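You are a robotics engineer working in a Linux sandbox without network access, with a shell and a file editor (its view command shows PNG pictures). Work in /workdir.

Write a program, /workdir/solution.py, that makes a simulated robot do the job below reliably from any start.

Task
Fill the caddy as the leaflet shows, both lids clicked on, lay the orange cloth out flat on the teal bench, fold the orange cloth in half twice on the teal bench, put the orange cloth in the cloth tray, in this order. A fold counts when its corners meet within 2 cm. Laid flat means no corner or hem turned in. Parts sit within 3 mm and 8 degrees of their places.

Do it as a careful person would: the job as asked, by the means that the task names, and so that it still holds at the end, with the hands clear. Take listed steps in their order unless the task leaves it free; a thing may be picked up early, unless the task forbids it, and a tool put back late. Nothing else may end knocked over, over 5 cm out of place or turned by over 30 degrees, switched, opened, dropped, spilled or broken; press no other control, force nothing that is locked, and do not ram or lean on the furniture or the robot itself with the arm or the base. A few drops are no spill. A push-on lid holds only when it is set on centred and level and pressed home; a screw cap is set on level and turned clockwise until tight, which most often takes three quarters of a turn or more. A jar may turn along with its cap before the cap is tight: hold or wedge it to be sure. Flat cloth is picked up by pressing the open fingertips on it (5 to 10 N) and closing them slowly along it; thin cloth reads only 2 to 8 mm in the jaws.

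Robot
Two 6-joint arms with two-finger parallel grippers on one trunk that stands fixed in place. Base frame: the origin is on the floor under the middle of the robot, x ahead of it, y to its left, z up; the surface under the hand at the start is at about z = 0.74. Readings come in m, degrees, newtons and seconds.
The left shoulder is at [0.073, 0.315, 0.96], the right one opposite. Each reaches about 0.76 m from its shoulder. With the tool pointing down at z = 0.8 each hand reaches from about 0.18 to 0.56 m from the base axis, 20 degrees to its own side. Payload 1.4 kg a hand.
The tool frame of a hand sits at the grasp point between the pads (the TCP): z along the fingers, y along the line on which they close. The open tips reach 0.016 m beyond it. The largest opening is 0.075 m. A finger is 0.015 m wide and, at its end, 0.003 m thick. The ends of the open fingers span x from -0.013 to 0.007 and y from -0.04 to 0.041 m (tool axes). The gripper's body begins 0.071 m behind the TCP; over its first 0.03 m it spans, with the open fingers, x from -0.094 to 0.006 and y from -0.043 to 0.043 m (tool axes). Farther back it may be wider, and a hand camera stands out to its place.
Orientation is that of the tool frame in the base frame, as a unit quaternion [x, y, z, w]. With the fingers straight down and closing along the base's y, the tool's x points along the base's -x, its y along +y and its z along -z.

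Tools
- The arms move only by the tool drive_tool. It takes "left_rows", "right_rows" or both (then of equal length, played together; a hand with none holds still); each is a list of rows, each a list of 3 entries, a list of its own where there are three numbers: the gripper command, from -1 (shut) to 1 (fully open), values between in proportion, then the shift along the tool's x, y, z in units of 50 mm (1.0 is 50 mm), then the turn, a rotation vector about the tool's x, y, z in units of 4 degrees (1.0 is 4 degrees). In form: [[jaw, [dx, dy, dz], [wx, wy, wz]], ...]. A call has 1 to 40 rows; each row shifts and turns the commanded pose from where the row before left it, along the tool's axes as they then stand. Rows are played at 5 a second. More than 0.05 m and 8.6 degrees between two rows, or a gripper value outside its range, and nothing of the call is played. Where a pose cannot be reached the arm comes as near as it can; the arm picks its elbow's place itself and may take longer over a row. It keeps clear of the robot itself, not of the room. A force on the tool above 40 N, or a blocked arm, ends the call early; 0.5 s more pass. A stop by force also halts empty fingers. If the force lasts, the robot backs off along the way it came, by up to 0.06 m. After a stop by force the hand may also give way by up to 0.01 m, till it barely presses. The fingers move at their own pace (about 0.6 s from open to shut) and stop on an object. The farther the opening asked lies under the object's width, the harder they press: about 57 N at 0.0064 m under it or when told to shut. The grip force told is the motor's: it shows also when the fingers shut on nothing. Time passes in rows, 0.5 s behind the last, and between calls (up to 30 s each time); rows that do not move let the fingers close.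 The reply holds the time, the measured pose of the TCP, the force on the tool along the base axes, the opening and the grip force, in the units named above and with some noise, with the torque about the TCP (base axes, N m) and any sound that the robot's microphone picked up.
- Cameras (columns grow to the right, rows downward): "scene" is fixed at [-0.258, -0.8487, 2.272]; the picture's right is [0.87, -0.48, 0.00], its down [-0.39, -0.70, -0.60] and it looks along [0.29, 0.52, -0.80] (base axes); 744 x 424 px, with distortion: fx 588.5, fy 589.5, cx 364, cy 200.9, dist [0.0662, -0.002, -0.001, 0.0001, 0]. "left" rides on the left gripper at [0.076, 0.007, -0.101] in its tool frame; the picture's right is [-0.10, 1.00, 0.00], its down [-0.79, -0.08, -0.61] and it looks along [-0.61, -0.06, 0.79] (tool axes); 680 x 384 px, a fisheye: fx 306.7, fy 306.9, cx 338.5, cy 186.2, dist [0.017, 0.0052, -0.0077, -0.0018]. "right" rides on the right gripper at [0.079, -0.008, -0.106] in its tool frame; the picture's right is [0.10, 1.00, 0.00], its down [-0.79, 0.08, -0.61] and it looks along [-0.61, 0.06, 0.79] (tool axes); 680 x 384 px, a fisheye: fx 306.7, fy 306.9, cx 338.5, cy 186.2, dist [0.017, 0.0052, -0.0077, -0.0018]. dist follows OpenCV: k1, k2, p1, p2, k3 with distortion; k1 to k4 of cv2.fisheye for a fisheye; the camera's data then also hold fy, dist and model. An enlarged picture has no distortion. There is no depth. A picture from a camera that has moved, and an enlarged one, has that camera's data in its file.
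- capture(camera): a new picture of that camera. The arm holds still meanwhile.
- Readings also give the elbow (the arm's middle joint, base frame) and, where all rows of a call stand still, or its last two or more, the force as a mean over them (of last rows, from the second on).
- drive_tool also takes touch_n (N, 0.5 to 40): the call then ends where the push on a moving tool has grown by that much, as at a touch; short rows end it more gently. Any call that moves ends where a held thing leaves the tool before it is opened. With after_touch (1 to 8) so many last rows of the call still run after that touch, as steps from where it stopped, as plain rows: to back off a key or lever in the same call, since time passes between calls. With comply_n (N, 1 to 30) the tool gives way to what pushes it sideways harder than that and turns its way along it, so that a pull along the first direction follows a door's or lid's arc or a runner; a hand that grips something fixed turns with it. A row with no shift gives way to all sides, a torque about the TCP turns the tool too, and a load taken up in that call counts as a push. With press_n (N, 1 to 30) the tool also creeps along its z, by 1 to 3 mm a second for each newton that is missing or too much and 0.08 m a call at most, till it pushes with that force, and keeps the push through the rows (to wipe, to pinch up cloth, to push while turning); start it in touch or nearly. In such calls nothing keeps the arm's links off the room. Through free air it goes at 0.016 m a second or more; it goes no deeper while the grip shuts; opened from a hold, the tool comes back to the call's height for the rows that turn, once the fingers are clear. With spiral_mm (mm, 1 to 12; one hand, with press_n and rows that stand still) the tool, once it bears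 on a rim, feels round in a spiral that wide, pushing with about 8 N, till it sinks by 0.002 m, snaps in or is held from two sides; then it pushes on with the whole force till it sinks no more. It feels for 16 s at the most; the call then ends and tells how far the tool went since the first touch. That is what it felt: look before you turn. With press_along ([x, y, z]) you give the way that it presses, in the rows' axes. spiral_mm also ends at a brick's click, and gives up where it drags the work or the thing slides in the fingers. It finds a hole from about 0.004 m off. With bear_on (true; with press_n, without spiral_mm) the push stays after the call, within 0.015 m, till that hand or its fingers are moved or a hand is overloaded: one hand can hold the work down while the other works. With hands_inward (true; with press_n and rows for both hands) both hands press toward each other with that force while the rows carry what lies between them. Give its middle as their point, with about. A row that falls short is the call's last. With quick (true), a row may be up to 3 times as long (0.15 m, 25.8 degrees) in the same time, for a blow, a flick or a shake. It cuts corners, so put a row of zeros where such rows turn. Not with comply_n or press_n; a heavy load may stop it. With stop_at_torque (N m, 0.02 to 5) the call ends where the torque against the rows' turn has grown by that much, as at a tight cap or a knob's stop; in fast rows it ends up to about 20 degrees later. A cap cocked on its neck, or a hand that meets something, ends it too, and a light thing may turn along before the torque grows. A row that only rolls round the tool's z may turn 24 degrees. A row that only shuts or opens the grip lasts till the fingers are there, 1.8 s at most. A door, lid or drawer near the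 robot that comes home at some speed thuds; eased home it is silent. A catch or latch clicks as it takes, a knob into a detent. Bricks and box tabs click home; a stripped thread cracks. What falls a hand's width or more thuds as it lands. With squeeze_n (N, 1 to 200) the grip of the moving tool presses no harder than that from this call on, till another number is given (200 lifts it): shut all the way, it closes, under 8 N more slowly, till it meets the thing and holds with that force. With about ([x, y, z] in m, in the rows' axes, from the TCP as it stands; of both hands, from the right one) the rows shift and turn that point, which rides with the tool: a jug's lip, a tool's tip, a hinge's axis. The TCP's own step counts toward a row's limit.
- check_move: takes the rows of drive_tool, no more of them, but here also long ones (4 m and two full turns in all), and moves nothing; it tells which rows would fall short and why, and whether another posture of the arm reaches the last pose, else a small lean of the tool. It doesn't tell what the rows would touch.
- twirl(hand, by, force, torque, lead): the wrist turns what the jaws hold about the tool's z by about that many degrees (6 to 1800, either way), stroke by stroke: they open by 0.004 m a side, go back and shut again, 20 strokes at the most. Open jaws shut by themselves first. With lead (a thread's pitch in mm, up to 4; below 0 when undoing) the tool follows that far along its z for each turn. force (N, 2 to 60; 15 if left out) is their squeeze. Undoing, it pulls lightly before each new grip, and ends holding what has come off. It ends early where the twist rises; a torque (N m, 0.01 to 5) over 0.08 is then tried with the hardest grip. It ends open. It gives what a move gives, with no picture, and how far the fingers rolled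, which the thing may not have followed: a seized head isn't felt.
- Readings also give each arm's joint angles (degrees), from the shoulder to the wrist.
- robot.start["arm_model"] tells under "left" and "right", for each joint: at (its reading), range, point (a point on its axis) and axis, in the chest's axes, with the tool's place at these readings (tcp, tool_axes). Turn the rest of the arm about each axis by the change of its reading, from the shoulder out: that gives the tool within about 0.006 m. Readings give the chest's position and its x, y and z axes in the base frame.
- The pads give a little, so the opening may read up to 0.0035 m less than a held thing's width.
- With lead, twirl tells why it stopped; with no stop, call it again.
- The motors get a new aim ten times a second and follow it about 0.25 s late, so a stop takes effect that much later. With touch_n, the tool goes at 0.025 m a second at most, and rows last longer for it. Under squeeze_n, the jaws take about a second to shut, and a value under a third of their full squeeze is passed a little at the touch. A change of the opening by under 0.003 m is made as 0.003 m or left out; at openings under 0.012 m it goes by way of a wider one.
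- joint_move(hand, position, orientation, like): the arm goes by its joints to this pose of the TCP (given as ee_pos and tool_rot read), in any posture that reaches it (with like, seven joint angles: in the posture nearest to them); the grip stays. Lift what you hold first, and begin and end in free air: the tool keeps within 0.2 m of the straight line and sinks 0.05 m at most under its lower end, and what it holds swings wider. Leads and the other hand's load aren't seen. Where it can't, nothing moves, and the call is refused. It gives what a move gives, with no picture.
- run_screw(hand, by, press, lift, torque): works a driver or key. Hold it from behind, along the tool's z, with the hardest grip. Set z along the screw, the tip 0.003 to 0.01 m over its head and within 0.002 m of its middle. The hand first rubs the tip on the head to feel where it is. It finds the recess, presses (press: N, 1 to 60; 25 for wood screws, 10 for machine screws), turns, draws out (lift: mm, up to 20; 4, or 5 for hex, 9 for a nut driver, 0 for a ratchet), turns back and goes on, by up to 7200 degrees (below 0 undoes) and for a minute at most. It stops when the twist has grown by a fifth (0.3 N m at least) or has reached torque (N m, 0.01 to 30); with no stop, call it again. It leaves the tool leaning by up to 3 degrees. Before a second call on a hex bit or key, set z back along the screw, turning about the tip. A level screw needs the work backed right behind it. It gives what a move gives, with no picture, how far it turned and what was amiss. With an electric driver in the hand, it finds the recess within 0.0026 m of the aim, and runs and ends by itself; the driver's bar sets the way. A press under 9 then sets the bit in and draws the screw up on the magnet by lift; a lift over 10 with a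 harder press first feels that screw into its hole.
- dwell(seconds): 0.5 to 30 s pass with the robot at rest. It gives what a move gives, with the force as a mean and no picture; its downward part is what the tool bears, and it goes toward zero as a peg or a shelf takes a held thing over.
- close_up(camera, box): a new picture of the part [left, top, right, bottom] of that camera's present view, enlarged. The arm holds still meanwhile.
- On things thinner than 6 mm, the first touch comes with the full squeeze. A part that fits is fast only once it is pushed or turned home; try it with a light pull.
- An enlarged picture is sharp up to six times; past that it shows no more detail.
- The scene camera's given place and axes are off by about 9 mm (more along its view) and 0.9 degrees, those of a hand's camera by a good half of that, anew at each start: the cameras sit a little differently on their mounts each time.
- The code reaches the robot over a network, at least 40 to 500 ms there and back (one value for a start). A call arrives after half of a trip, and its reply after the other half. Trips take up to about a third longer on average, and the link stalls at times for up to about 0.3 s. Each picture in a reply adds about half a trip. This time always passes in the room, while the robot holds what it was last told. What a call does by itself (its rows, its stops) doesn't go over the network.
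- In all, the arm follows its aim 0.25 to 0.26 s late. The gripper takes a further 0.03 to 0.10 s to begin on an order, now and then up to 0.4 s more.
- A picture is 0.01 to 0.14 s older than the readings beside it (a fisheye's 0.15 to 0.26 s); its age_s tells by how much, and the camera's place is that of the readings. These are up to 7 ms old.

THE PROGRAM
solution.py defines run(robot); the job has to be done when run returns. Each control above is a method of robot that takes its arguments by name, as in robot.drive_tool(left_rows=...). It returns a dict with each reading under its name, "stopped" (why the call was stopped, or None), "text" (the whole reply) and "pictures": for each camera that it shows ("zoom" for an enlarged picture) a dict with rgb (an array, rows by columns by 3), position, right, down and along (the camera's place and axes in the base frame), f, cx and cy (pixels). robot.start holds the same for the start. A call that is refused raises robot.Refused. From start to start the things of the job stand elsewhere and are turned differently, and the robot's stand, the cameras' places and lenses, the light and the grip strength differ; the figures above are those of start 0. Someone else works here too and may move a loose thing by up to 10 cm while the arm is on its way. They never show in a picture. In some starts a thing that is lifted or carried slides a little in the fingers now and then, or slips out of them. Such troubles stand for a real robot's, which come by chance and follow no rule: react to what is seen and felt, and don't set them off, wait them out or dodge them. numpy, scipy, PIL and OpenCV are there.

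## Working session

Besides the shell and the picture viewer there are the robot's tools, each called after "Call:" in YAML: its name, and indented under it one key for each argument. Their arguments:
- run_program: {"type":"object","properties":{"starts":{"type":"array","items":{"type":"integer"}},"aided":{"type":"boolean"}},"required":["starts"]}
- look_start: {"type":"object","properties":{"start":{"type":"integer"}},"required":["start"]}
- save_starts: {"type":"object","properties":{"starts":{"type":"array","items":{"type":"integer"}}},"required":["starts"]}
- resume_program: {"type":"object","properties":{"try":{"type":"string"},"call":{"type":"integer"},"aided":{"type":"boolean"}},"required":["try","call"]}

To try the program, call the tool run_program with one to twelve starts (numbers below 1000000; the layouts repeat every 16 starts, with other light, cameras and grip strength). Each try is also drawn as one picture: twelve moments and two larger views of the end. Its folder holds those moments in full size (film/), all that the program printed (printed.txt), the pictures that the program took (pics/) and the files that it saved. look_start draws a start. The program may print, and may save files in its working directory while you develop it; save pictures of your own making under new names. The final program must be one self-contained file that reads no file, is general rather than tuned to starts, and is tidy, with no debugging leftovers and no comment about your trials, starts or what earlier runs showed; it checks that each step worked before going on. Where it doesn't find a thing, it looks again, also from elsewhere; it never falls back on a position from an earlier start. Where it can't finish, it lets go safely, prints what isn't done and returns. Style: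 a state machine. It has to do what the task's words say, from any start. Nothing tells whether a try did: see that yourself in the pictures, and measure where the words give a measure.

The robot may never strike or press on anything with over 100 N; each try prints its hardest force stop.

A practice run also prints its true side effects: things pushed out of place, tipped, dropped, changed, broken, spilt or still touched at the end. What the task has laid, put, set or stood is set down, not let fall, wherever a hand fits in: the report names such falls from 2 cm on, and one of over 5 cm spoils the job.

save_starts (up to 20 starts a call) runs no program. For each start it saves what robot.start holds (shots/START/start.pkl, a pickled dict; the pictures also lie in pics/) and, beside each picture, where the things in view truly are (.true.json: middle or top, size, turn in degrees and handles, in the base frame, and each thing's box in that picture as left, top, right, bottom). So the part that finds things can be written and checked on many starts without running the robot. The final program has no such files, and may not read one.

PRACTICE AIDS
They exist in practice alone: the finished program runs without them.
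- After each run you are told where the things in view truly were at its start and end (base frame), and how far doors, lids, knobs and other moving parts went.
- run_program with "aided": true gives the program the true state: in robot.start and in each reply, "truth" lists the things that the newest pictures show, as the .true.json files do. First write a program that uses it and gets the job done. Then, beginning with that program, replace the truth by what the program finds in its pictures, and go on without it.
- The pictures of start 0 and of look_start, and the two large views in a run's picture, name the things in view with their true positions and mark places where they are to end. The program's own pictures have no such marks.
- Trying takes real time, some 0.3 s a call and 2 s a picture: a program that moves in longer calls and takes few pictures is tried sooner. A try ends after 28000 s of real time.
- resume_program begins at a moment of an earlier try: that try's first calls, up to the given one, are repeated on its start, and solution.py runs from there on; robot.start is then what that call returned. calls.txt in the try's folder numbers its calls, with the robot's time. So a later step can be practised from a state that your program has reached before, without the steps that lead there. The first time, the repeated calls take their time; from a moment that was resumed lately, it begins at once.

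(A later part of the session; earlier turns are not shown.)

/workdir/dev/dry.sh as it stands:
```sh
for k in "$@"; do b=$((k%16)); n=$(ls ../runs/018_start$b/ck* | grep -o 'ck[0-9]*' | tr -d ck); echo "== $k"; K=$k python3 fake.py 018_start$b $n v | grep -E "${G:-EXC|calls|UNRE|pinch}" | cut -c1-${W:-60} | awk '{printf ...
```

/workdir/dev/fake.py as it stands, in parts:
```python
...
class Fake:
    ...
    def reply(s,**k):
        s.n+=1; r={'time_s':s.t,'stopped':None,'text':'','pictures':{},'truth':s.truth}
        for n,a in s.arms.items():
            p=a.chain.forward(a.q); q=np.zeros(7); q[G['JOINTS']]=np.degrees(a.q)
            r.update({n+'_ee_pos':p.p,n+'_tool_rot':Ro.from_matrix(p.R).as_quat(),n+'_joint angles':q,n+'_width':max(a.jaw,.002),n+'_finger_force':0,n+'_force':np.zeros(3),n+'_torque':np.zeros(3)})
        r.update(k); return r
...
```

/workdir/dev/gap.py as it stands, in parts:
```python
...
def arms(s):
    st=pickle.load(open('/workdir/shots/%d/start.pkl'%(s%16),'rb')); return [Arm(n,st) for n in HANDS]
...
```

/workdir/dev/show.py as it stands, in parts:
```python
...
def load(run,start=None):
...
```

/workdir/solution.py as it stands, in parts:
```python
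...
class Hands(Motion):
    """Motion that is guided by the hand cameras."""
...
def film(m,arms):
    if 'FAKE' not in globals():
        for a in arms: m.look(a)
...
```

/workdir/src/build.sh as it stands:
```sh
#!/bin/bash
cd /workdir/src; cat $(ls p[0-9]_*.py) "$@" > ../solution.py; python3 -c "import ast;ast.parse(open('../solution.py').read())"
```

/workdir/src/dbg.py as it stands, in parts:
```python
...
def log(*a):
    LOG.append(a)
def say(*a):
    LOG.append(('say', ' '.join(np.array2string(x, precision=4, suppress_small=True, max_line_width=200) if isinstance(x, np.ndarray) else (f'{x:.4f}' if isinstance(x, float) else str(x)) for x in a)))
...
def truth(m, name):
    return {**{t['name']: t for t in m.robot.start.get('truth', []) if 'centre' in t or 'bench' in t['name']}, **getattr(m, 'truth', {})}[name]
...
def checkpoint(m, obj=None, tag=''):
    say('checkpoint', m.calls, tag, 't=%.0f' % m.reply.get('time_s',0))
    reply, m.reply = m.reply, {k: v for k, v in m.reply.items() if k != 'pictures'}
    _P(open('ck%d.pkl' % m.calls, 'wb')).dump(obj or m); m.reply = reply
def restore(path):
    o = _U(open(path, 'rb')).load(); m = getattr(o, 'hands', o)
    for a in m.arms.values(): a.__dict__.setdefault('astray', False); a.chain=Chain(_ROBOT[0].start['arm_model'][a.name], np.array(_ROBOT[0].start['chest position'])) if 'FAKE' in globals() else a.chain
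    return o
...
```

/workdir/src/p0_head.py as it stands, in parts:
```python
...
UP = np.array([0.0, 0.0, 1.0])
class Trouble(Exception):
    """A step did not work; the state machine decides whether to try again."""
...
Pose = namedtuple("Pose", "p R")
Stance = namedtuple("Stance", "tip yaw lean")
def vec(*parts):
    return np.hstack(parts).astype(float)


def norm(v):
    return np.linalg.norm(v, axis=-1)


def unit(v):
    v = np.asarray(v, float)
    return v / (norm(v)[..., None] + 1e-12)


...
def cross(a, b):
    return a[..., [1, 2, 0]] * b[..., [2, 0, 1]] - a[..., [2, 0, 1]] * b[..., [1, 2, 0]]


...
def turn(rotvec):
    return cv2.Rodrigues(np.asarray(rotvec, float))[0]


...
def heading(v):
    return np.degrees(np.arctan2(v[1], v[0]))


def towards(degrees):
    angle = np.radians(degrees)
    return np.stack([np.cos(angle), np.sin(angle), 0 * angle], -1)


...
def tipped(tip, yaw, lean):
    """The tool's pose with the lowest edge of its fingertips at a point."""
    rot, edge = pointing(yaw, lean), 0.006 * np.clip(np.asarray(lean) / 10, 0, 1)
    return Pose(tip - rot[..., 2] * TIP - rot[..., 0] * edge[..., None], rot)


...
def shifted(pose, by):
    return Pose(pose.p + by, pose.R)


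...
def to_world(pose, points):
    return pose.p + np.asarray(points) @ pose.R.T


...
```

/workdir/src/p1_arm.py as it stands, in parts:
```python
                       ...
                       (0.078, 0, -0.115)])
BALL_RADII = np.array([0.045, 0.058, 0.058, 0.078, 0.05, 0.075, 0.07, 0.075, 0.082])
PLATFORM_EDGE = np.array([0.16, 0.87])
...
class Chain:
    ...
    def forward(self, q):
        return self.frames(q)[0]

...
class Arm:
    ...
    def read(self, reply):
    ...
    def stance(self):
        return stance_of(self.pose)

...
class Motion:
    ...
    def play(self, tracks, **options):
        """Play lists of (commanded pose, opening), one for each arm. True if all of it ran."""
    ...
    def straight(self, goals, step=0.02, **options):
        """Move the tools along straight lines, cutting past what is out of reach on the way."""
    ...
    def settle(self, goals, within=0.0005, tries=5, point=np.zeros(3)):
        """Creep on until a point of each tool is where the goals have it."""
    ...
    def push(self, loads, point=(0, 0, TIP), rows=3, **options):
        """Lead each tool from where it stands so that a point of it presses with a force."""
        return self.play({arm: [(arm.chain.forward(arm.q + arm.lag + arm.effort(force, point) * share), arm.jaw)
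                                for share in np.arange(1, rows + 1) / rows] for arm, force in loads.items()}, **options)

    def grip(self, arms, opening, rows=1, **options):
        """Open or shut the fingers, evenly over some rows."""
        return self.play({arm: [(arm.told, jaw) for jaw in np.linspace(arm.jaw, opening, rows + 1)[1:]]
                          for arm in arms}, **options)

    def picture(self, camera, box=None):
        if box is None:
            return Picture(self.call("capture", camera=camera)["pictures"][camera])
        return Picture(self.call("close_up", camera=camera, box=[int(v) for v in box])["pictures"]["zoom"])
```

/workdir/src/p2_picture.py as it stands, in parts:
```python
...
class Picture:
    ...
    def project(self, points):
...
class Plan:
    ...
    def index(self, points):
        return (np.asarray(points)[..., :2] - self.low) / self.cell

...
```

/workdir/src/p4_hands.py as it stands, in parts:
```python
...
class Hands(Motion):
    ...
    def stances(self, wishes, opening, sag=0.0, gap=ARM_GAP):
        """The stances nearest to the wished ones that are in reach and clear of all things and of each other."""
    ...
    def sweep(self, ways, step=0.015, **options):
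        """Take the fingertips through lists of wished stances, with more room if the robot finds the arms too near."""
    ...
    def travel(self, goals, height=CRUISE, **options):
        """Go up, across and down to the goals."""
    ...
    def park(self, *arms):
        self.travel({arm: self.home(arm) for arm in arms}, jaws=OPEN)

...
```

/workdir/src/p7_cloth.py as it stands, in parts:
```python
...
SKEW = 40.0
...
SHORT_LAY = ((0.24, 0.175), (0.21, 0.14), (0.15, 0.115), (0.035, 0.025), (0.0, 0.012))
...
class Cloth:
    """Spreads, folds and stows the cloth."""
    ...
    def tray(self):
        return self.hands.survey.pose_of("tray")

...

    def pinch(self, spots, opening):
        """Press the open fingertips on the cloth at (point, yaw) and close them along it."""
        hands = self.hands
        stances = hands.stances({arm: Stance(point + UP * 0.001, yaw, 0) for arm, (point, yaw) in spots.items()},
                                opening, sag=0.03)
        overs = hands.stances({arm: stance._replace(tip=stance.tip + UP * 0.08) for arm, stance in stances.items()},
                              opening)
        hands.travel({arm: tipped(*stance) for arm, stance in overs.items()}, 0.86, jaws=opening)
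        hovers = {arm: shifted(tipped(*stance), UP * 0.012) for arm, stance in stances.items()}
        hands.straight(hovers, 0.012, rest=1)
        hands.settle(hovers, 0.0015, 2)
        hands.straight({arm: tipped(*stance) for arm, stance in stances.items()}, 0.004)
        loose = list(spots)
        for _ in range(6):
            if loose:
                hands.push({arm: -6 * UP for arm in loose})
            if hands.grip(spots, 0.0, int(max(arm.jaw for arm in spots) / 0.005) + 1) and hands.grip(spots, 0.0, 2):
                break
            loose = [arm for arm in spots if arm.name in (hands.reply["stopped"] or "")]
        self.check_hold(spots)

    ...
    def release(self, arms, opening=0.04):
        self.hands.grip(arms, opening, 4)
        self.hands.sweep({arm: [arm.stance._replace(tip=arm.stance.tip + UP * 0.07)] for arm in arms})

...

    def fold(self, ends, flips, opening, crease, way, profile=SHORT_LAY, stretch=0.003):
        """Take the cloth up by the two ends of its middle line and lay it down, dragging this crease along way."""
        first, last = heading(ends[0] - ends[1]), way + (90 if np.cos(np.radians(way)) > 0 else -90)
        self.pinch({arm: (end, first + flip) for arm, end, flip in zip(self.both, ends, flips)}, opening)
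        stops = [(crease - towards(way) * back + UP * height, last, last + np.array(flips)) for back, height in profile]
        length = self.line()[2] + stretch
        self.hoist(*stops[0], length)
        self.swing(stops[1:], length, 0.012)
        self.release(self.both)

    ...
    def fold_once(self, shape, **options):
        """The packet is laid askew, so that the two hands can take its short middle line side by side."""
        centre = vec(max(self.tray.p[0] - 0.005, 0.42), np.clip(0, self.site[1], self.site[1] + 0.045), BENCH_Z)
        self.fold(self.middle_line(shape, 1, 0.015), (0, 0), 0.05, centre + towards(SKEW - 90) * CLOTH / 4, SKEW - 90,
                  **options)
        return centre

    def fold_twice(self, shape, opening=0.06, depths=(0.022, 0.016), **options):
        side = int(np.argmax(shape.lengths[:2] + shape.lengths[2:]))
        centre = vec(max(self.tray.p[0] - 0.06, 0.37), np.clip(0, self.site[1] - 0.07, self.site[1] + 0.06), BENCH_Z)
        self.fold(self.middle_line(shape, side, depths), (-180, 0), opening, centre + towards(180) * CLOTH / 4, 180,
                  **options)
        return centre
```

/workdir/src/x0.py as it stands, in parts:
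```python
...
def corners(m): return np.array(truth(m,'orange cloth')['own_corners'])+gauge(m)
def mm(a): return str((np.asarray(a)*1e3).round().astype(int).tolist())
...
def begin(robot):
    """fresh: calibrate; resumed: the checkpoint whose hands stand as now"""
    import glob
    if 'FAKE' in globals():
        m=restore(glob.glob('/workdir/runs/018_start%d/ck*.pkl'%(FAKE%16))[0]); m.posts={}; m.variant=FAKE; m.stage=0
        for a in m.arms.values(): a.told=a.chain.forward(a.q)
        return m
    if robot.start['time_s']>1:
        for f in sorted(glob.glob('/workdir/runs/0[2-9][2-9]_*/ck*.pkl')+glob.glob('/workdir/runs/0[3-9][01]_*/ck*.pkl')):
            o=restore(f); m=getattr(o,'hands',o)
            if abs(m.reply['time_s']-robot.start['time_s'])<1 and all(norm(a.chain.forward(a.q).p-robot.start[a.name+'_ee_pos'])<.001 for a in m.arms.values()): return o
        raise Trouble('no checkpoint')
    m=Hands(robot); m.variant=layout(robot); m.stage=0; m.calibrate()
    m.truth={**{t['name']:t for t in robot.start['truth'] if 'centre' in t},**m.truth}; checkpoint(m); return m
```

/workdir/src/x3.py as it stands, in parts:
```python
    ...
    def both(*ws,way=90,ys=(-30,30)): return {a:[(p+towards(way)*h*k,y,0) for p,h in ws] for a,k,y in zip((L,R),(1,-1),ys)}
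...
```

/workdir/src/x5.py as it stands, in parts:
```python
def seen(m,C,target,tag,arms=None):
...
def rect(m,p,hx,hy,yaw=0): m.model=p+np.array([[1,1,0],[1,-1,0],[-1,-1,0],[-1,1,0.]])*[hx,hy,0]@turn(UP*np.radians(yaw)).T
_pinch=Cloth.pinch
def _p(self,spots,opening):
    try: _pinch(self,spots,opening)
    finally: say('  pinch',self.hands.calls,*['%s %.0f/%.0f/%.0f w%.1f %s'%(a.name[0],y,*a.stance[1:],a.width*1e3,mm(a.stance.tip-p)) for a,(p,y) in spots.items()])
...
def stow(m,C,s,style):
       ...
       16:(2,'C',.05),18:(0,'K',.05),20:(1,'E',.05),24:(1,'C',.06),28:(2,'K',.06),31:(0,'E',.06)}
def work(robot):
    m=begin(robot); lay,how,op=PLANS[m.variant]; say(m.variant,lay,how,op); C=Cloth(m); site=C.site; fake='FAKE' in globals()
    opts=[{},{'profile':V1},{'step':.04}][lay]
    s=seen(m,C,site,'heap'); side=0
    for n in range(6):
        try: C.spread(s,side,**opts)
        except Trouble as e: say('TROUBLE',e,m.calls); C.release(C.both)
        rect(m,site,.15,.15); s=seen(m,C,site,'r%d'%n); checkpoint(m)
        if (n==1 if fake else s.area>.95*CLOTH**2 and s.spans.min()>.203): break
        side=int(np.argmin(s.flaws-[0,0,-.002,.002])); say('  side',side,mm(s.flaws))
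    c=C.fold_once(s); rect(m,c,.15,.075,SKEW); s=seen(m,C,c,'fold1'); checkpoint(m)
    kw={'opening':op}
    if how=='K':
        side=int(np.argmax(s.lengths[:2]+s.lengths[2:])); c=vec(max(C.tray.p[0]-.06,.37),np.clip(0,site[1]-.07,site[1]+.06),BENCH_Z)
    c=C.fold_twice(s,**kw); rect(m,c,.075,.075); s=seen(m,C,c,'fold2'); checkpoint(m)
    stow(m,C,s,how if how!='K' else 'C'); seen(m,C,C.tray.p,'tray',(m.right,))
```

View /workdir/v/a.png

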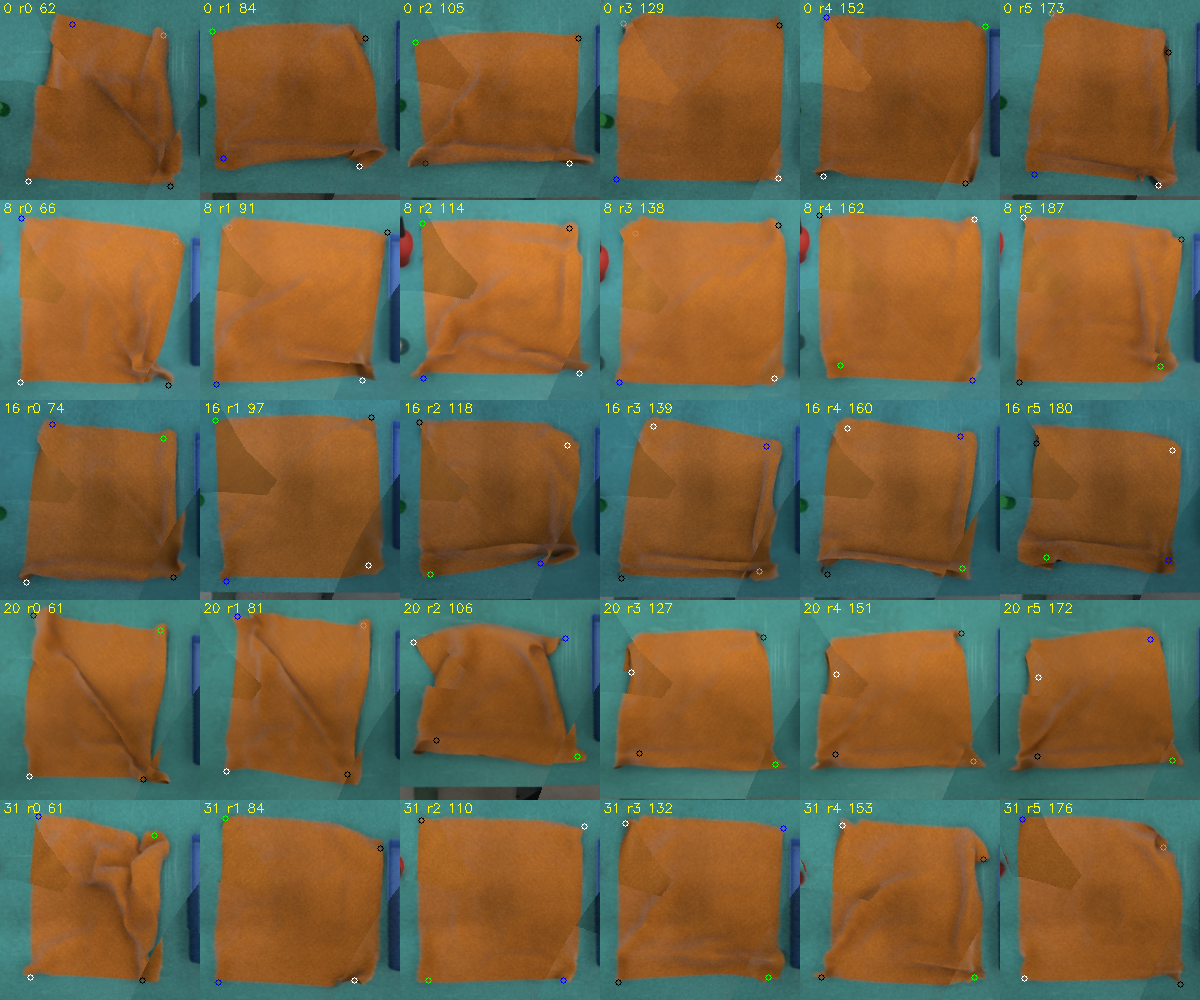

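```bash
cd /workdir/src; sed -i 's/BALL_RADII = np.array(\[0.045, 0.058, 0.058,/BALL_RADII = np.array([0.04, 0.054, 0.054,/' p1_arm.py; python3 - <<'E'
p='p7_cloth.py'; s=open(p).read()
s=s.replace("def pinch(self, spots, opening):","def pinch(self, spots, opening, force=6):").replace("-6 * UP","-force * UP")
s=s.replace("profile=SHORT_LAY, stretch=0.003):","profile=SHORT_LAY, stretch=0.003, force=6):").replace("zip(self.both, ends, flips)}, opening)","zip(self.both, ends, flips)}, opening, force)")
s=s.replace("depths=(0.022, 0.016), **options","depths=(0.022, 0.016), flips=(-180, 0), **options").replace("depths), (-180, 0), opening","depths), flips, opening")
open(p,'w').write(s)
s=open('x5.py').read()
s=s[:s.index('V1=')].replace("def _p(self,spots,opening):\n    try: _pinch(self,spots,opening)","def _p(self,spots,*a,**k):\n    try: _pinch(self,spots,*a,**k)")
s+='''def nth(first):
    import glob
    return int(_os.environ.get('NTH',0)) if 'FAKE' in globals() else max(int(d.split('/')[-1][:3]) for d in glob.glob('/workdir/runs/[0-9][0-9][0-9]_*'))-first
def scene(m,p,half=45,tag=''):
    if 'FAKE' in globals(): return
    if not hasattr(m,'eye'): m.eye=m.picture('scene'); m.eye.__dict__={k:v for k,v in m.eye.__dict__.items() if k in('pose','focal','centre','fisheye','dist')}
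    u=m.eye.project(p); log('zoom',m.calls,tag,m.picture('scene',[*(u-half),*(u+half)]).rgb)
'''
open('xc.py','w').write(s)
open('x5.py','w').write('''
def work(robot):
    m=begin(robot); C=Cloth(m); site=C.site; rect(m,site,.15,.15); say('nth',nth(26),_os.getcwd())
    s=seen(m,C,site,'r9')
    c=C.fold_once(s); rect(m,c,.15,.075,SKEW); s=seen(m,C,c,'fold1'); checkpoint(m)
    c=C.fold_twice(s,opening=.045,depths=(0.,.016),flips=(-90,0)); rect(m,c,.075,.075); s=seen(m,C,c,'fold2'); checkpoint(m)
    stow(m,C,s,'E'); seen(m,C,C.tray.p,'tray',(m.right,))
''')
E
./build.sh dbg.py x0.py xc.py x5.py; cd ../dev; G="EXC|calls|UNRE|drop|pinch|TROU" W=90 bash dry.sh 4 12 | sed 's/w2.0//g'
```

```text
== 4
calls 59 t 132 |   pinch 43 l 90/84/2  [-9, 9, -13] r 90/90/0  [-7, 0, -10] |   drop 45 l 16/28  [577, 30, 753] r 40/0  [361, -150, 752] |   pinch 61 l 40/52/1  [-7, 10, -13] r 130/112/27  [-11, -6, -18] |   drop 64 l 12/-0  [294, 74, 752] r 72/20  [294, -74, 752] |   pinch 81 r 0/0/-0  [-2, -5, -13] |   drop 82 r -0/0  [384, -417, 758] | 
== 12
calls 59 t 133 |   pinch 45 l 90/78/2  [-10, 10, -18] r 90/90/-1  [-11, -3, -11] |   drop 47 l 4/36  [578, -19, 752] r 40/-0  [359, -203, 752] |   pinch 63 l 40/52/1  [-8, 11, -16] r 130/112/28  [-12, -5, -16] |   drop 66 l 12/0  [294, 36, 752] r 72/20  [294, -112, 752] |   pinch 83 r 0/0/-1  [-5, -6, -12] |   drop 84 r 0/-0  [422, -469, 758] | 
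```

Call:
resume_program:
  try: "024_start20"
  call: 86
  aided: true

```text
start 20: the program ran to its end; ended at 196 s after 0 calls; force stops 0; side effects: none; picture: runs/026_start20/film.png
truly, at the start (base frame, m): blue pump dispenser middle [0.353, 0.221, 0.777], turned -99.0 degrees; white swab tube middle [0.337, 0.405, 0.779], turned -62.0 degrees; yellow cleaner dropper middle [0.336, 0.497, 0.785], turned -129.0 degrees; red dust blower middle [0.235, 0.38, 0.79], turned -4.0 degrees; steel dispenser lid middle [0.251, 0.295, 0.747], turned -146.0 degrees; green tube lid middle [0.488, 0.452, 0.747], turned 153.0 degrees; orange cloth middle [0.409, -0.073, 0.757], its own corners [[0.433, -0.067, 0.741], [0.447, -0.13, 0.74], [0.293, -0.056, 0.741], [0.367, 0.072, 0.742]], 31% lying open; teal bench top [0.49, 0.05, 0.74], turned -90.0 degrees; cloth tray top [0.385, -0.35, 0.744], turned -90.0 degrees; cleaning caddy middle [0.485, 0.31, 0.753], turned -90.0 degrees; leaflet middle [0.649, 0.372, 0.873], turned -93.0 degrees; cloth tray middle [0.385, -0.35, 0.752], turned -90.0 degrees
truly, at the end (base frame, m): blue pump dispenser middle [0.353, 0.221, 0.777], turned -99.0 degrees; white swab tube middle [0.337, 0.405, 0.779], turned -62.0 degrees; yellow cleaner dropper middle [0.336, 0.497, 0.785], turned -129.0 degrees; red dust blower middle [0.235, 0.38, 0.79], turned -4.0 degrees; steel dispenser lid middle [0.251, 0.295, 0.747], turned -146.0 degrees; green tube lid middle [0.488, 0.452, 0.747], turned 153.0 degrees; orange cloth middle [0.39, -0.052, 0.741], its own corners [[0.237, 0.098, 0.741], [0.545, 0.099, 0.741], [0.535, -0.208, 0.751], [0.232, -0.197, 0.752]], 96% lying open; teal bench top [0.49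, 0.05, 0.74], turned -90.0 degrees; cloth tray top [0.385, -0.35, 0.744], turned -90.0 degrees; cloth tray middle [0.385, -0.35, 0.752], turned -90.0 degrees; cleaning caddy middle [0.485, 0.31, 0.753], turned -90.0 degrees
EXC KeyError('time_s')
```

```bash
cd /workdir/dev; cat ../runs/026_start20/say.txt | cut -c1-300; python3 - <<'E'
import pickle
L=pickle.load(open('/workdir/runs/024_start20/log.pkl','rb')); C={e[1]:e for e in L if e[0]=='call'}
print(C[86][2],list(C[86][4])); print(C[84][2],C[84][4]['time_s'],C[84][4]['left_ee_pos'],C[84][4]['left_width'])
E
sed -n '80,90p' ../runs/024_start20/calls.txt | cut -c1-80
```

```text
EXC KeyError('time_s') [('work', 1414), ('begin', 1363)]
capture ['stopped', 'text', 'taken', 'truth', 'pictures']
drive_tool 195.3 [0.3062, 0.0682, 1.0219] 0.0
80 190.5 s drive_tool
81 193.4 s drive_tool
82 193.6 s capture
83 193.9 s capture
84 195.3 s drive_tool
85 195.5 s capture
86 195.8 s capture
87 198.3 s drive_tool
88 199.7 s drive_tool
89 202.2 s drive_tool
90 203.3 s drive_tool
```

```bash
cd /workdir/src; python3 - <<'E'
s=open('x0.py').read()
a=s.index("    if robot.start['time_s']>1:"); b=s.index("        raise Trouble('no checkpoint')")
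s=s[:a]+'''    if robot.start.get('time_s',9)>1:
        found=[]
        for f in sorted(glob.glob('/workdir/runs/0[2-9][4-9]_*/ck*.pkl')+glob.glob('/workdir/runs/0[3-9][0-3]_*/ck*.pkl')+glob.glob('/workdir/runs/[1-9][0-9][0-9]_*/ck*.pkl')):
            o=restore(f); m=getattr(o,'hands',o)
            if 'left_ee_pos' in robot.start: d=sum(norm(a.chain.forward(a.q).p-robot.start[a.name+'_ee_pos']) for a in m.arms.values())+abs(m.reply.get('time_s',0)-robot.start['time_s'])*.001
            else: d=sum(norm(to_world(m.arms[n].chain.forward(m.arms[n].q),m.arms[n].mount.p)-p['position']) for n,p in robot.start['pictures'].items() if n in m.arms)+sum(np.abs(np.array(t['own_corners'])-m.truth[t['name']]['own_corners']).sum() for t in robot.start.get('truth',[]) if 'own_corners' in t)
            found.append((d,f))
        d,f=min(found); say('resumed',f,d)
        if d<.01: return restore(f)
'''+s[b:]
open('x0.py','w').write(s)
E
./build.sh dbg.py x0.py xc.py x5.py
```

```text
(no output)
```

Call:
resume_program:
  try: "024_start20"
  call: 86
  aided: true

```text
start 20: the program ran to its end; ended at 196 s after 0 calls; force stops 0; side effects: none; picture: runs/027_start20/film.png
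truly, at the start (base frame, m): blue pump dispenser middle [0.353, 0.221, 0.777], turned -99.0 degrees; white swab tube middle [0.337, 0.405, 0.779], turned -62.0 degrees; yellow cleaner dropper middle [0.336, 0.497, 0.785], turned -129.0 degrees; red dust blower middle [0.235, 0.38, 0.79], turned -4.0 degrees; steel dispenser lid middle [0.251, 0.295, 0.747], turned -146.0 degrees; green tube lid middle [0.488, 0.452, 0.747], turned 153.0 degrees; orange cloth middle [0.409, -0.073, 0.757], its own corners [[0.433, -0.067, 0.741], [0.447, -0.13, 0.74], [0.293, -0.056, 0.741], [0.367, 0.072, 0.742]], 31% lying open; teal bench top [0.49, 0.05, 0.74], turned -90.0 degrees; cloth tray top [0.385, -0.35, 0.744], turned -90.0 degrees; cleaning caddy middle [0.485, 0.31, 0.753], turned -90.0 degrees; leaflet middle [0.649, 0.372, 0.873], turned -93.0 degrees; cloth tray middle [0.385, -0.35, 0.752], turned -90.0 degrees
truly, at the end (base frame, m): blue pump dispenser middle [0.353, 0.221, 0.777], turned -99.0 degrees; white swab tube middle [0.337, 0.405, 0.779], turned -62.0 degrees; yellow cleaner dropper middle [0.336, 0.497, 0.785], turned -129.0 degrees; red dust blower middle [0.235, 0.38, 0.79], turned -4.0 degrees; steel dispenser lid middle [0.251, 0.295, 0.747], turned -146.0 degrees; green tube lid middle [0.488, 0.452, 0.747], turned 153.0 degrees; orange cloth middle [0.39, -0.052, 0.741], its own corners [[0.237, 0.098, 0.741], [0.545, 0.099, 0.741], [0.535, -0.208, 0.751], [0.232, -0.197, 0.752]], 96% lying open; teal bench top [0.49, 0.05, 0.74], turned -90.0 degrees; cloth tray top [0.385, -0.35, 0.744], turned -90.0 degrees; cloth tray middle [0.385, -0.35, 0.752], turned -90.0 degrees; cleaning caddy middle [0.485, 0.31, 0.753], turned -90.0 degrees
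EXC Trouble('no checkpoint')
```

```bash
cd /workdir/dev; cat ../runs/027_start20/say.txt | cut -c1-200;  N=4 python3 fv.py 27 260 r,fold,tray
```

```text
resumed /workdir/runs/024_start20/ck86.pkl 0.1964
EXC Trouble('no checkpoint') [('work', 1419), ('begin', 1369)]Traceback (most recent call last):
  File "/workdir/dev/fv.py", line 17, in <module>
    k=int(os.environ.get("N",1400//W)); ims+=[ims[0]*0]*(-len(ims)%k); cv2.imwrite('/workdir/v/a.png',np.vstack([np.hstack(ims[i:i+k]) for i in range(0,len(ims),k)]))
                                              ~~~^^^
IndexError: list index out of range
```

View /workdir/v/a.png

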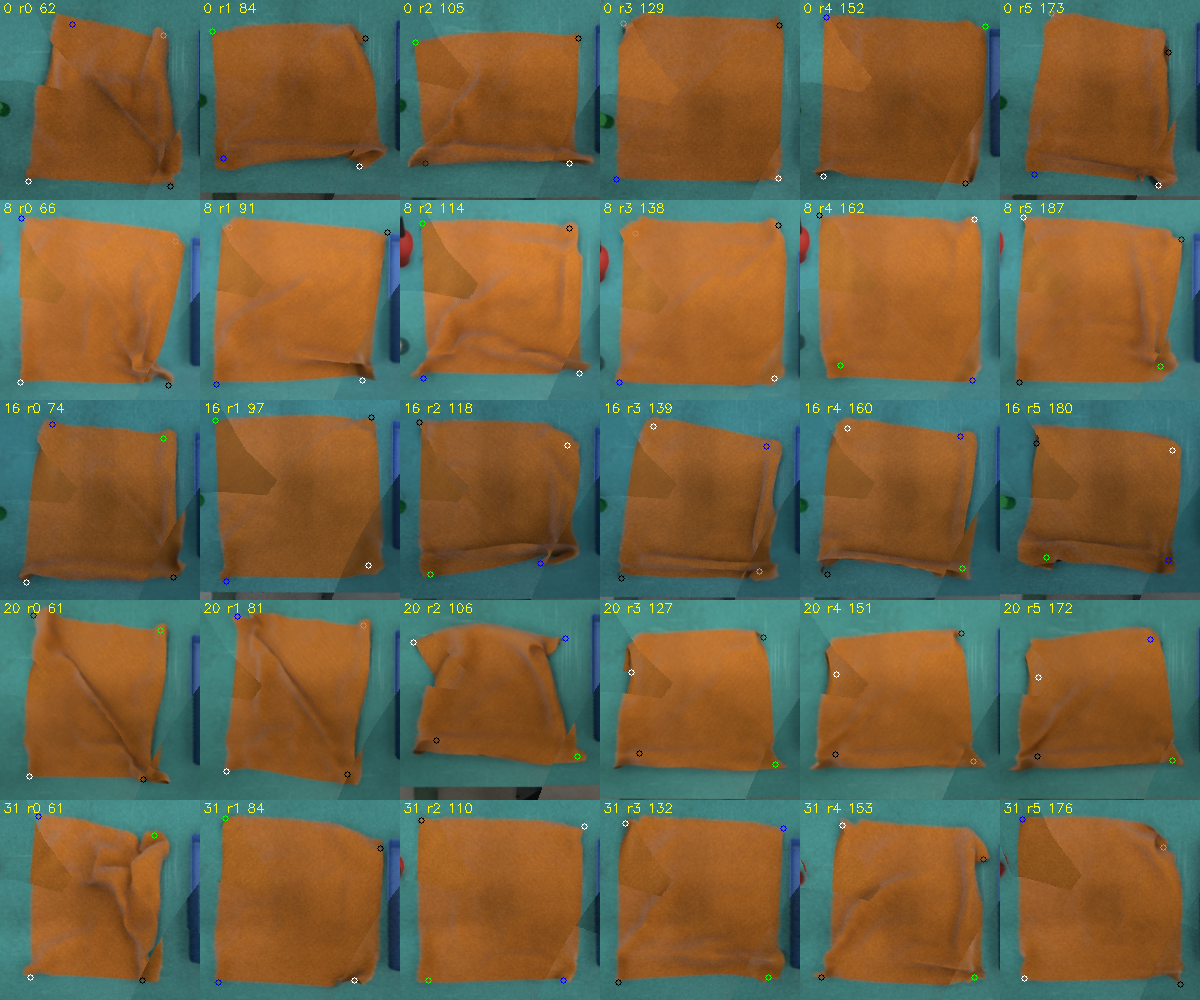

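```bash
cd /workdir/src; python3 - <<'E'
s=open('x0.py').read()
a=s.index("    if robot.start.get('time_s',9)>1:"); b=s.index("    m=Hands(robot); m.variant")
s=s[:a]+'''    if RESUME: return restore('/workdir/runs/%s.pkl'%RESUME)
'''+s[b:]
open('x0.py','w').write(s)
E
cat > build.sh <<'E'
#!/bin/bash
cd /workdir/src; cat $(ls p[0-9]_*.py) "$@" > ../solution.py; [ $# -gt 0 ] && echo "RESUME='$R'" >> ../solution.py; python3 -c "import ast;ast.parse(open('../solution.py').read())"
E
R=024_start20/ck86 ./build.sh dbg.py x0.py xc.py x5.py
```

```text
(no output)
```

Call:
resume_program:
  try: "024_start20"
  call: 86
  aided: true

```text
start 20: the program ran to its end; ended at 356 s after 67 calls; force stops 0; side effects: none; picture: runs/028_start20/film.png
truly, at the start (base frame, m): blue pump dispenser middle [0.353, 0.221, 0.777], turned -99.0 degrees; white swab tube middle [0.337, 0.405, 0.779], turned -62.0 degrees; yellow cleaner dropper middle [0.336, 0.497, 0.785], turned -129.0 degrees; red dust blower middle [0.235, 0.38, 0.79], turned -4.0 degrees; steel dispenser lid middle [0.251, 0.295, 0.747], turned -146.0 degrees; green tube lid middle [0.488, 0.452, 0.747], turned 153.0 degrees; orange cloth middle [0.409, -0.073, 0.757], its own corners [[0.433, -0.067, 0.741], [0.447, -0.13, 0.74], [0.293, -0.056, 0.741], [0.367, 0.072, 0.742]], 31% lying open; teal bench top [0.49, 0.05, 0.74], turned -90.0 degrees; cloth tray top [0.385, -0.35, 0.744], turned -90.0 degrees; cleaning caddy middle [0.485, 0.31, 0.753], turned -90.0 degrees; leaflet middle [0.649, 0.372, 0.873], turned -93.0 degrees; cloth tray middle [0.385, -0.35, 0.752], turned -90.0 degrees
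truly, at the end (base frame, m): blue pump dispenser middle [0.353, 0.221, 0.777], turned -99.0 degrees; white swab tube middle [0.337, 0.405, 0.779], turned -62.0 degrees; yellow cleaner dropper middle [0.336, 0.497, 0.785], turned -129.0 degrees; red dust blower middle [0.235, 0.38, 0.79], turned -4.0 degrees; steel dispenser lid middle [0.251, 0.295, 0.747], turned -146.0 degrees; green tube lid middle [0.488, 0.452, 0.747], turned 153.0 degrees; orange cloth middle [0.379, -0.364, 0.751], its own corners [[0.467, -0.283, 0.745], [0.49, -0.385, 0.755], [0.483, -0.383, 0.745], [0.42, -0.255, 0.751]], 33% lying open; teal bench top [0.49, 0.05, 0.74], turned -90.0 degrees; cloth tray top [0.385, -0.35, 0.744], turned -90.0 degrees; cloth tray middle [0.385, -0.35, 0.752], turned -90.0 degrees; cleaning caddy middle [0.485, 0.31, 0.753], turned -90.0 degrees; leaflet middle [0.649, 0.372, 0.873], turned -93.0 degrees
```

```bash
cd /workdir/dev; cat ../runs/028_start20/say.txt | cut -c1-200;  N=4 python3 fv.py 28 260 r,fold,tray
```

```text
nth 2 /workdir/runs/028_start20
r9 92 open 0.9600 top 0.7550 A0.98 len [295, 302, 310, 307] span [215, 217, 210, 210] miss [4, 9, 3, 8] gaps [295]
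  pinch 101 l 89/83/-0 w2.2 [1, -1, 1] r 89/89/0 w2.2 [-3, 0, -2]
  drop 103 l 16/27 w2.2 [573, 29, 752] r 40/0 w2.2 [366, -147, 751]
fold1 112 open 0.5000 top 0.7560 A0.51 len [154, 315, 151, 310] span [170, 182, 173, 171] miss [3, 149, 152, 3] gaps [3, 13]
checkpoint 112  t=0
  pinch 123 l 40/52/-0 w1.6 [8, -6, 2] r 130/118/29 w1.7 [-6, -1, 1]
  drop 126 l 12/-1 w1.4 [296, 58, 751] r 72/33 w1.7 [299, -61, 755]
fold2 135 open 0.3200 top 0.7750 A0.32 len [148, 229, 228, 156] span [125, 101, 110, 107] miss [124, 177, 81, 7] gaps [123, 132]
checkpoint 135  t=0
  pinch 145 r 12/12/0 w3.1 [-1, 10, 0]
  drop 146 r -0/0 w3.0 [385, -417, 759]
tray 153 open 0.3300 top 0.7810 A0.32 len [157, 249, 224, 138] span [124, 107, 114, 96] miss [120, 194, 71, 7] gaps [143, 148]
```

View /workdir/v/a.png

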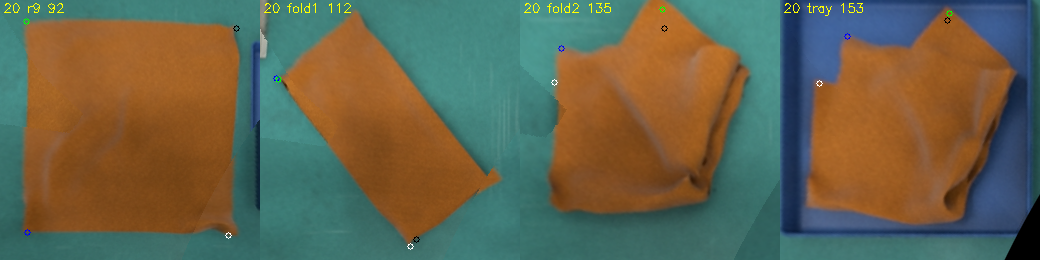

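```bash
cd /workdir/src; cat > x5.py <<'E'
def down(m,a,p,yaw,opening,lean=0):
    st=m.stances({a:Stance(p+UP*.001,yaw,lean)},opening,sag=.03)[a]; g=tipped(*st)
    m.travel({a:shifted(g,UP*.05)},.8,jaws=opening); m.straight({a:shifted(g,UP*.012)},.012,rest=1); m.settle({a:shifted(g,UP*.012)},.001,3); m.straight({a:g},.004)
def work(robot):
    m=begin(robot); C=Cloth(m); R=m.right; c=vec(.42,-.0,.74); rect(m,c,.15,.075,SKEW)
    s=seen(m,C,c,'fold1'); m.park(m.left); u=towards(40); n=towards(130); k=int(np.argmax(s.middles@n)); e=s.middles[k]; u=unit(s.corners[k]-s.corners[(k+1)%4]); u*=np.sign(u[0]); n=cross(UP,u); y=heading(u)
    for t,(yaw,depth,op,force,lean,mode) in zip((-.11,-.055,0,.055,.11),[(y+90,.018,.04,12,0,''),(y+90,.018,.04,25,30,''),(y,0,.04,6,0,'expose'),(y,.0,.04,20,0,''),(y,.005,.04,8,0,'builtin')]):
        p=e+u*t
        if mode=='expose':
            down(m,R,p-n*.02,yaw,0.); m.push({R:-3*UP}); m.play({R:[(shifted(R.told,-n*.004*i),0.) for i in range(1,7)]}); say('dragged',mm(R.stance.tip-p)); m.sweep({R:[R.stance._replace(tip=R.stance.tip+UP*.06)]},rest=1); film(m,[R])
        down(m,R,p-n*depth,yaw,op,lean)
        if mode=='builtin':
            m.play({R:[(R.told,op)]*8},press_n=force); m.play({R:[(R.told,j) for j in np.linspace(op,0,25)]},press_n=force); R.astray=True
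        else:
            m.push({R:-force*UP})
            for _ in range(4):
                if m.grip([R],0.,int(R.jaw/.003)+1) and m.grip([R],0.,2): break
                m.push({R:-force*UP})
        say(t,mode,'w',R.width,R.force,mm(R.stance.tip-p)); a=R.stance
        m.sweep({R:[a._replace(tip=a.tip+UP*.02),a._replace(tip=a.tip+UP*.015-n*.025)]},.008,rest=1); film(m,[R]); say('   w',R.width); C.release([R],.025)
        seen(m,C,c,'fold1',[R])
E
R=028_start20/ck112 ./build.sh dbg.py x0.py xc.py x5.py; cd ../dev;  G="EXC|calls|UNRE|TROU" W=190 bash dry.sh 4
```

```text
== 4
calls 83 t 154 | 
```

```bash
cd /workdir; head -3 runs/028_start20/calls.txt | cut -c1-100; tail -1 runs/028_start20/calls.txt
```

```text
1 2.9 s drive_tool
2 3.1 s capture
3 4.0 s capture
153 355.6 s capture
```

Call:
resume_program:
  try: "028_start20"
  call: 112
  aided: true

```text
start 20: the program ran to its end; ended at 458 s after 106 calls; force stops 0; side effects: none; picture: runs/029_start20/film.png
truly, at the start (base frame, m): blue pump dispenser middle [0.353, 0.221, 0.777], turned -99.0 degrees; white swab tube middle [0.337, 0.405, 0.779], turned -62.0 degrees; yellow cleaner dropper middle [0.336, 0.497, 0.785], turned -129.0 degrees; red dust blower middle [0.235, 0.38, 0.79], turned -4.0 degrees; steel dispenser lid middle [0.251, 0.295, 0.747], turned -146.0 degrees; green tube lid middle [0.488, 0.452, 0.747], turned 153.0 degrees; orange cloth middle [0.409, -0.073, 0.757], its own corners [[0.433, -0.067, 0.741], [0.447, -0.13, 0.74], [0.293, -0.056, 0.741], [0.367, 0.072, 0.742]], 31% lying open; teal bench top [0.49, 0.05, 0.74], turned -90.0 degrees; cloth tray top [0.385, -0.35, 0.744], turned -90.0 degrees; cleaning caddy middle [0.485,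 0.31, 0.753], turned -90.0 degrees; leaflet middle [0.649, 0.372, 0.873], turned -93.0 degrees; cloth tray middle [0.385, -0.35, 0.752], turned -90.0 degrees
truly, at the end (base frame, m): blue pump dispenser middle [0.353, 0.221, 0.777], turned -99.0 degrees; white swab tube middle [0.337, 0.405, 0.779], turned -62.0 degrees; yellow cleaner dropper middle [0.336, 0.497, 0.785], turned -129.0 degrees; red dust blower middle [0.235, 0.38, 0.79], turned -4.0 degrees; steel dispenser lid middle [0.251, 0.295, 0.747], turned -146.0 degrees; green tube lid middle [0.488, 0.452, 0.747], turned 153.0 degrees; orange cloth middle [0.427, 0.007, 0.745], its own corners [[0.429, 0.134, 0.741], [0.519, 0.127, 0.764], [0.28, -0.056, 0.743], [0.29, -0.077, 0.741]], 47% lying open; teal bench top [0.49, 0.05, 0.74], turned -90.0 degrees; cloth tray top [0.385, -0.35, 0.744], turned -90.0 degrees; cleaning caddy middle [0.485, 0.31, 0.753], turned -90.0 degrees; cloth tray middle [0.385, -0.35, 0.752], turned -90.0 degrees; leaflet middle [0.649, 0.372, 0.873], turned -93.0 degrees
```

```bash
cd /workdir/dev; grep -vE "^fold1|drop" ../runs/029_start20/say.txt | cut -c1-200;  N=3 python3 fv.py 29 400 fold
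```

```text
-0.1100  w 0.0089 [-0.02 -0.04 16.17] [9, -16, -1]
   w 0.0017
-0.0550  w 0.0016 [-0.46  0.57 24.76] [12, -20, -5]
   w 0.0014
dragged [18, -22, -1]
0 expose w 0.0029 [-0.74 -0.4   9.45] [4, -5, -1]
   w 0.0017
0.0550  w 0.0024 [-1.37 -0.09 24.09] [-6, 0, -6]
   w 0.0022
0.1100 builtin w 0.0011 [-4.75 -5.04  8.55] [36, 18, -3]
   w 0.0010
```

View /workdir/v/a.png

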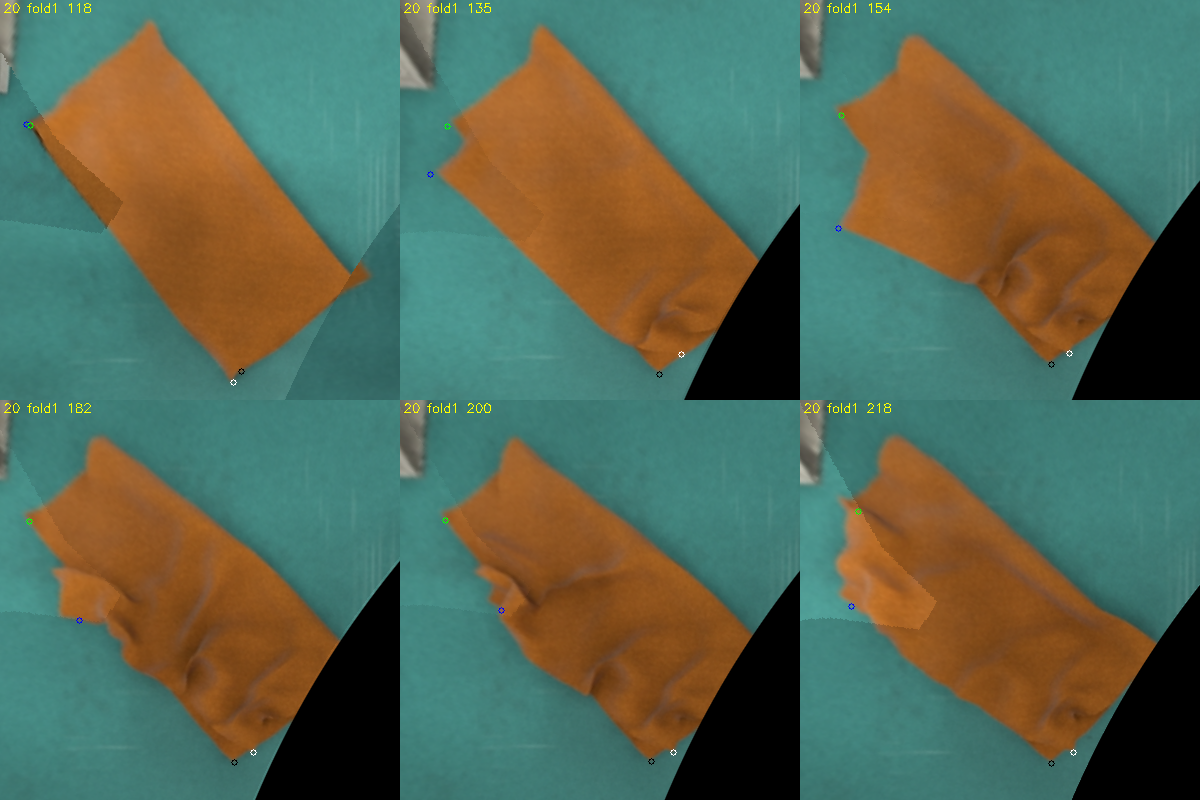

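```bash
cd /workdir/src; python3 - <<'E'
p='p7_cloth.py'; s=open(p).read()
s=s.replace("def pinch(self, spots, opening, force=6):","def pinch(self, spots, opening, force=6, dips={}):")
s=s.replace('''        hovers = {arm: shifted(tipped(*stance), UP * 0.012) for arm, stance in stances.items()}
''','''        goals = {}
        for arm, stance in stances.items():
            level, roll = tipped(*stance), turn(cross(UP, dips.get(arm, UP)))
            goals[arm] = Pose(stance.tip + roll @ (level.p - stance.tip), roll @ level.R)
        hovers = {arm: shifted(goal, UP * 0.012) for arm, goal in goals.items()}
''').replace("hands.straight({arm: tipped(*stance) for arm, stance in stances.items()}, 0.004)","hands.straight(goals, 0.004)")
s=s.replace("stretch=0.003, force=6):","stretch=0.003, force=6, dip=0):").replace("zip(self.both, ends, flips)}, opening, force)","zip(self.both, ends, flips)}, opening, force,\n                   {self.both[0]: towards(first) * np.radians(dip)})")
open(p,'w').write(s)
open('x5.py','w').write('''
VAR=[dict(opening=.04,depths=(0.,.016),flips=(-90,0),dip=5,force=7),dict(opening=.045,depths=(0.008,.016),flips=(-90,0),dip=9,force=9)]
def work(robot):
    m=begin(robot); C=Cloth(m); c=vec(.42,-.0,.74); rect(m,c,.15,.075,SKEW); v=VAR[nth(30)]; say(v)
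    s=seen(m,C,c,'fold1')
    c=C.fold_twice(s,**v); rect(m,c,.075,.075); s=seen(m,C,c,'fold2'); checkpoint(m)
''')
E
R=028_start20/ck112 ./build.sh dbg.py x0.py xc.py x5.py; cd ../dev;  G="EXC|calls|UNRE|TROU" W=190 bash dry.sh 4
```

```text
== 4
calls 25 t 54 | 
```

Call:
resume_program:
  try: "028_start20"
  call: 112
  aided: true

```text
start 20: the program ran to its end; ended at 287 s after 16 calls; force stops 0; side effects: wiping cloth is still touched; picture: runs/030_start20/film.png
truly, at the start (base frame, m): blue pump dispenser middle [0.353, 0.221, 0.777], turned -99.0 degrees; white swab tube middle [0.337, 0.405, 0.779], turned -62.0 degrees; yellow cleaner dropper middle [0.336, 0.497, 0.785], turned -129.0 degrees; red dust blower middle [0.235, 0.38, 0.79], turned -4.0 degrees; steel dispenser lid middle [0.251, 0.295, 0.747], turned -146.0 degrees; green tube lid middle [0.488, 0.452, 0.747], turned 153.0 degrees; orange cloth middle [0.409, -0.073, 0.757], its own corners [[0.433, -0.067, 0.741], [0.447, -0.13, 0.74], [0.293, -0.056, 0.741], [0.367, 0.072, 0.742]], 31% lying open; teal bench top [0.49, 0.05, 0.74], turned -90.0 degrees; cloth tray top [0.385, -0.35, 0.744], turned -90.0 degrees; cleaning caddy middle [0.485, 0.31, 0.753], turned -90.0 degrees; leaflet middle [0.649, 0.372, 0.873], turned -93.0 degrees; cloth tray middle [0.385, -0.35, 0.752], turned -90.0 degrees
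truly, at the end (base frame, m): blue pump dispenser middle [0.353, 0.221, 0.777], turned -99.0 degrees; yellow cleaner dropper middle [0.336, 0.497, 0.785], turned -129.0 degrees; steel dispenser lid middle [0.251, 0.295, 0.747], turned -146.0 degrees; green tube lid middle [0.488, 0.452, 0.747], turned 153.0 degrees; orange cloth middle [0.44, -0.012, 0.743], its own corners [[0.516, 0.134, 0.747], [0.519, 0.135, 0.747], [0.286, -0.061, 0.745], [0.285, -0.053, 0.751]], 47% lying open; teal bench top [0.49, 0.05, 0.74], turned -90.0 degrees; cloth tray top [0.385, -0.35, 0.744], turned -90.0 degrees; cleaning caddy middle [0.485, 0.31, 0.753], turned -90.0 degrees; cloth tray middle [0.385, -0.35, 0.752], turned -90.0 degrees; leaflet middle [0.649, 0.372, 0.873], turned -93.0 degrees
EXC Trouble('a move was stopped: stopped in row 5 (left hand): the held thing left the tool; the commanded pose is now the measured one')
```

Call:
resume_program:
  try: "028_start20"
  call: 112
  aided: true

```text
start 20: the program ran to its end; ended at 280 s after 14 calls; force stops 0; side effects: wiping cloth is still touched; picture: runs/031_start20/film.png
truly, at the start (base frame, m): blue pump dispenser middle [0.353, 0.221, 0.777], turned -99.0 degrees; white swab tube middle [0.337, 0.405, 0.779], turned -62.0 degrees; yellow cleaner dropper middle [0.336, 0.497, 0.785], turned -129.0 degrees; red dust blower middle [0.235, 0.38, 0.79], turned -4.0 degrees; steel dispenser lid middle [0.251, 0.295, 0.747], turned -146.0 degrees; green tube lid middle [0.488, 0.452, 0.747], turned 153.0 degrees; orange cloth middle [0.409, -0.073, 0.757], its own corners [[0.433, -0.067, 0.741], [0.447, -0.13, 0.74], [0.293, -0.056, 0.741], [0.367, 0.072, 0.742]], 31%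 lying open; teal bench top [0.49, 0.05, 0.74], turned -90.0 degrees; cloth tray top [0.385, -0.35, 0.744], turned -90.0 degrees; cleaning caddy middle [0.485, 0.31, 0.753], turned -90.0 degrees; leaflet middle [0.649, 0.372, 0.873], turned -93.0 degrees; cloth tray middle [0.385, -0.35, 0.752], turned -90.0 degrees
truly, at the end (base frame, m): blue pump dispenser middle [0.353, 0.221, 0.777], turned -99.0 degrees; white swab tube middle [0.337, 0.405, 0.779], turned -62.0 degrees; yellow cleaner dropper middle [0.336, 0.497, 0.785], turned -129.0 degrees; red dust blower middle [0.235, 0.38, 0.79], turned -4.0 degrees; steel dispenser lid middle [0.251, 0.295, 0.747], turned -146.0 degrees; green tube lid middle [0.488, 0.452, 0.747], turned 153.0 degrees; orange cloth middle [0.44, -0.008, 0.742], its own corners [[0.515, 0.141, 0.744], [0.516, 0.14, 0.744], [0.284, -0.06, 0.744], [0.285, -0.052, 0.75]], 47% lying open; teal bench top [0.49, 0.05, 0.74], turned -90.0 degrees; cloth tray top [0.385, -0.35, 0.744], turned -90.0 degrees; cleaning caddy middle [0.485, 0.31, 0.753], turned -90.0 degrees; cloth tray middle [0.385, -0.35, 0.752], turned -90.0 degrees; leaflet middle [0.649, 0.372, 0.873], turned -93.0 degrees
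EXC Trouble('the cloth is not in the fingers')
```

```bash
cd /workdir/dev; cat ../runs/03[01]_start20/say.txt | grep -vE "^fold1|checkp" | cut -c1-200;  N=3 python3 fv.py 30,31 300 fold2
```

```text
{'opening': 0.04, 'depths': (0.0, 0.016), 'flips': (-90, 0), 'dip': 5, 'force': 7}
  pinch 127 l 40/52/-1 w5.6 [-2, 1, 1] r 130/118/28 w1.7 [-3, -2, -2]
EXC Trouble('a move was stopped: stopped in row 5 (left hand): the held thing left the tool; the commanded pose is now the measured one') [('work', 1418), ('fold_twice', 1292), ('fold', 1271), ('hoist
{'opening': 0.045, 'depths': (0.008, 0.016), 'flips': (-90, 0), 'dip': 9, 'force': 9}
  pinch 126 l 40/52/-2 w0.0 [-11, 8, 0] r 130/118/33 w1.7 [-2, -1, -3]
EXC Trouble('the cloth is not in the fingers') [('work', 1418), ('fold_twice', 1292), ('fold', 1267), ('_p', 1384), ('pinch', 1216), ('check_hold', 1221)]Traceback (most recent call last):
  File "/workdir/dev/fv.py", line 17, in <module>
    k=int(os.environ.get("N",1400//W)); ims+=[ims[0]*0]*(-len(ims)%k); cv2.imwrite('/workdir/v/a.png',np.vstack([np.hstack(ims[i:i+k]) for i in range(0,len(ims),k)]))
                                              ~~~^^^
IndexError: list index out of range
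```

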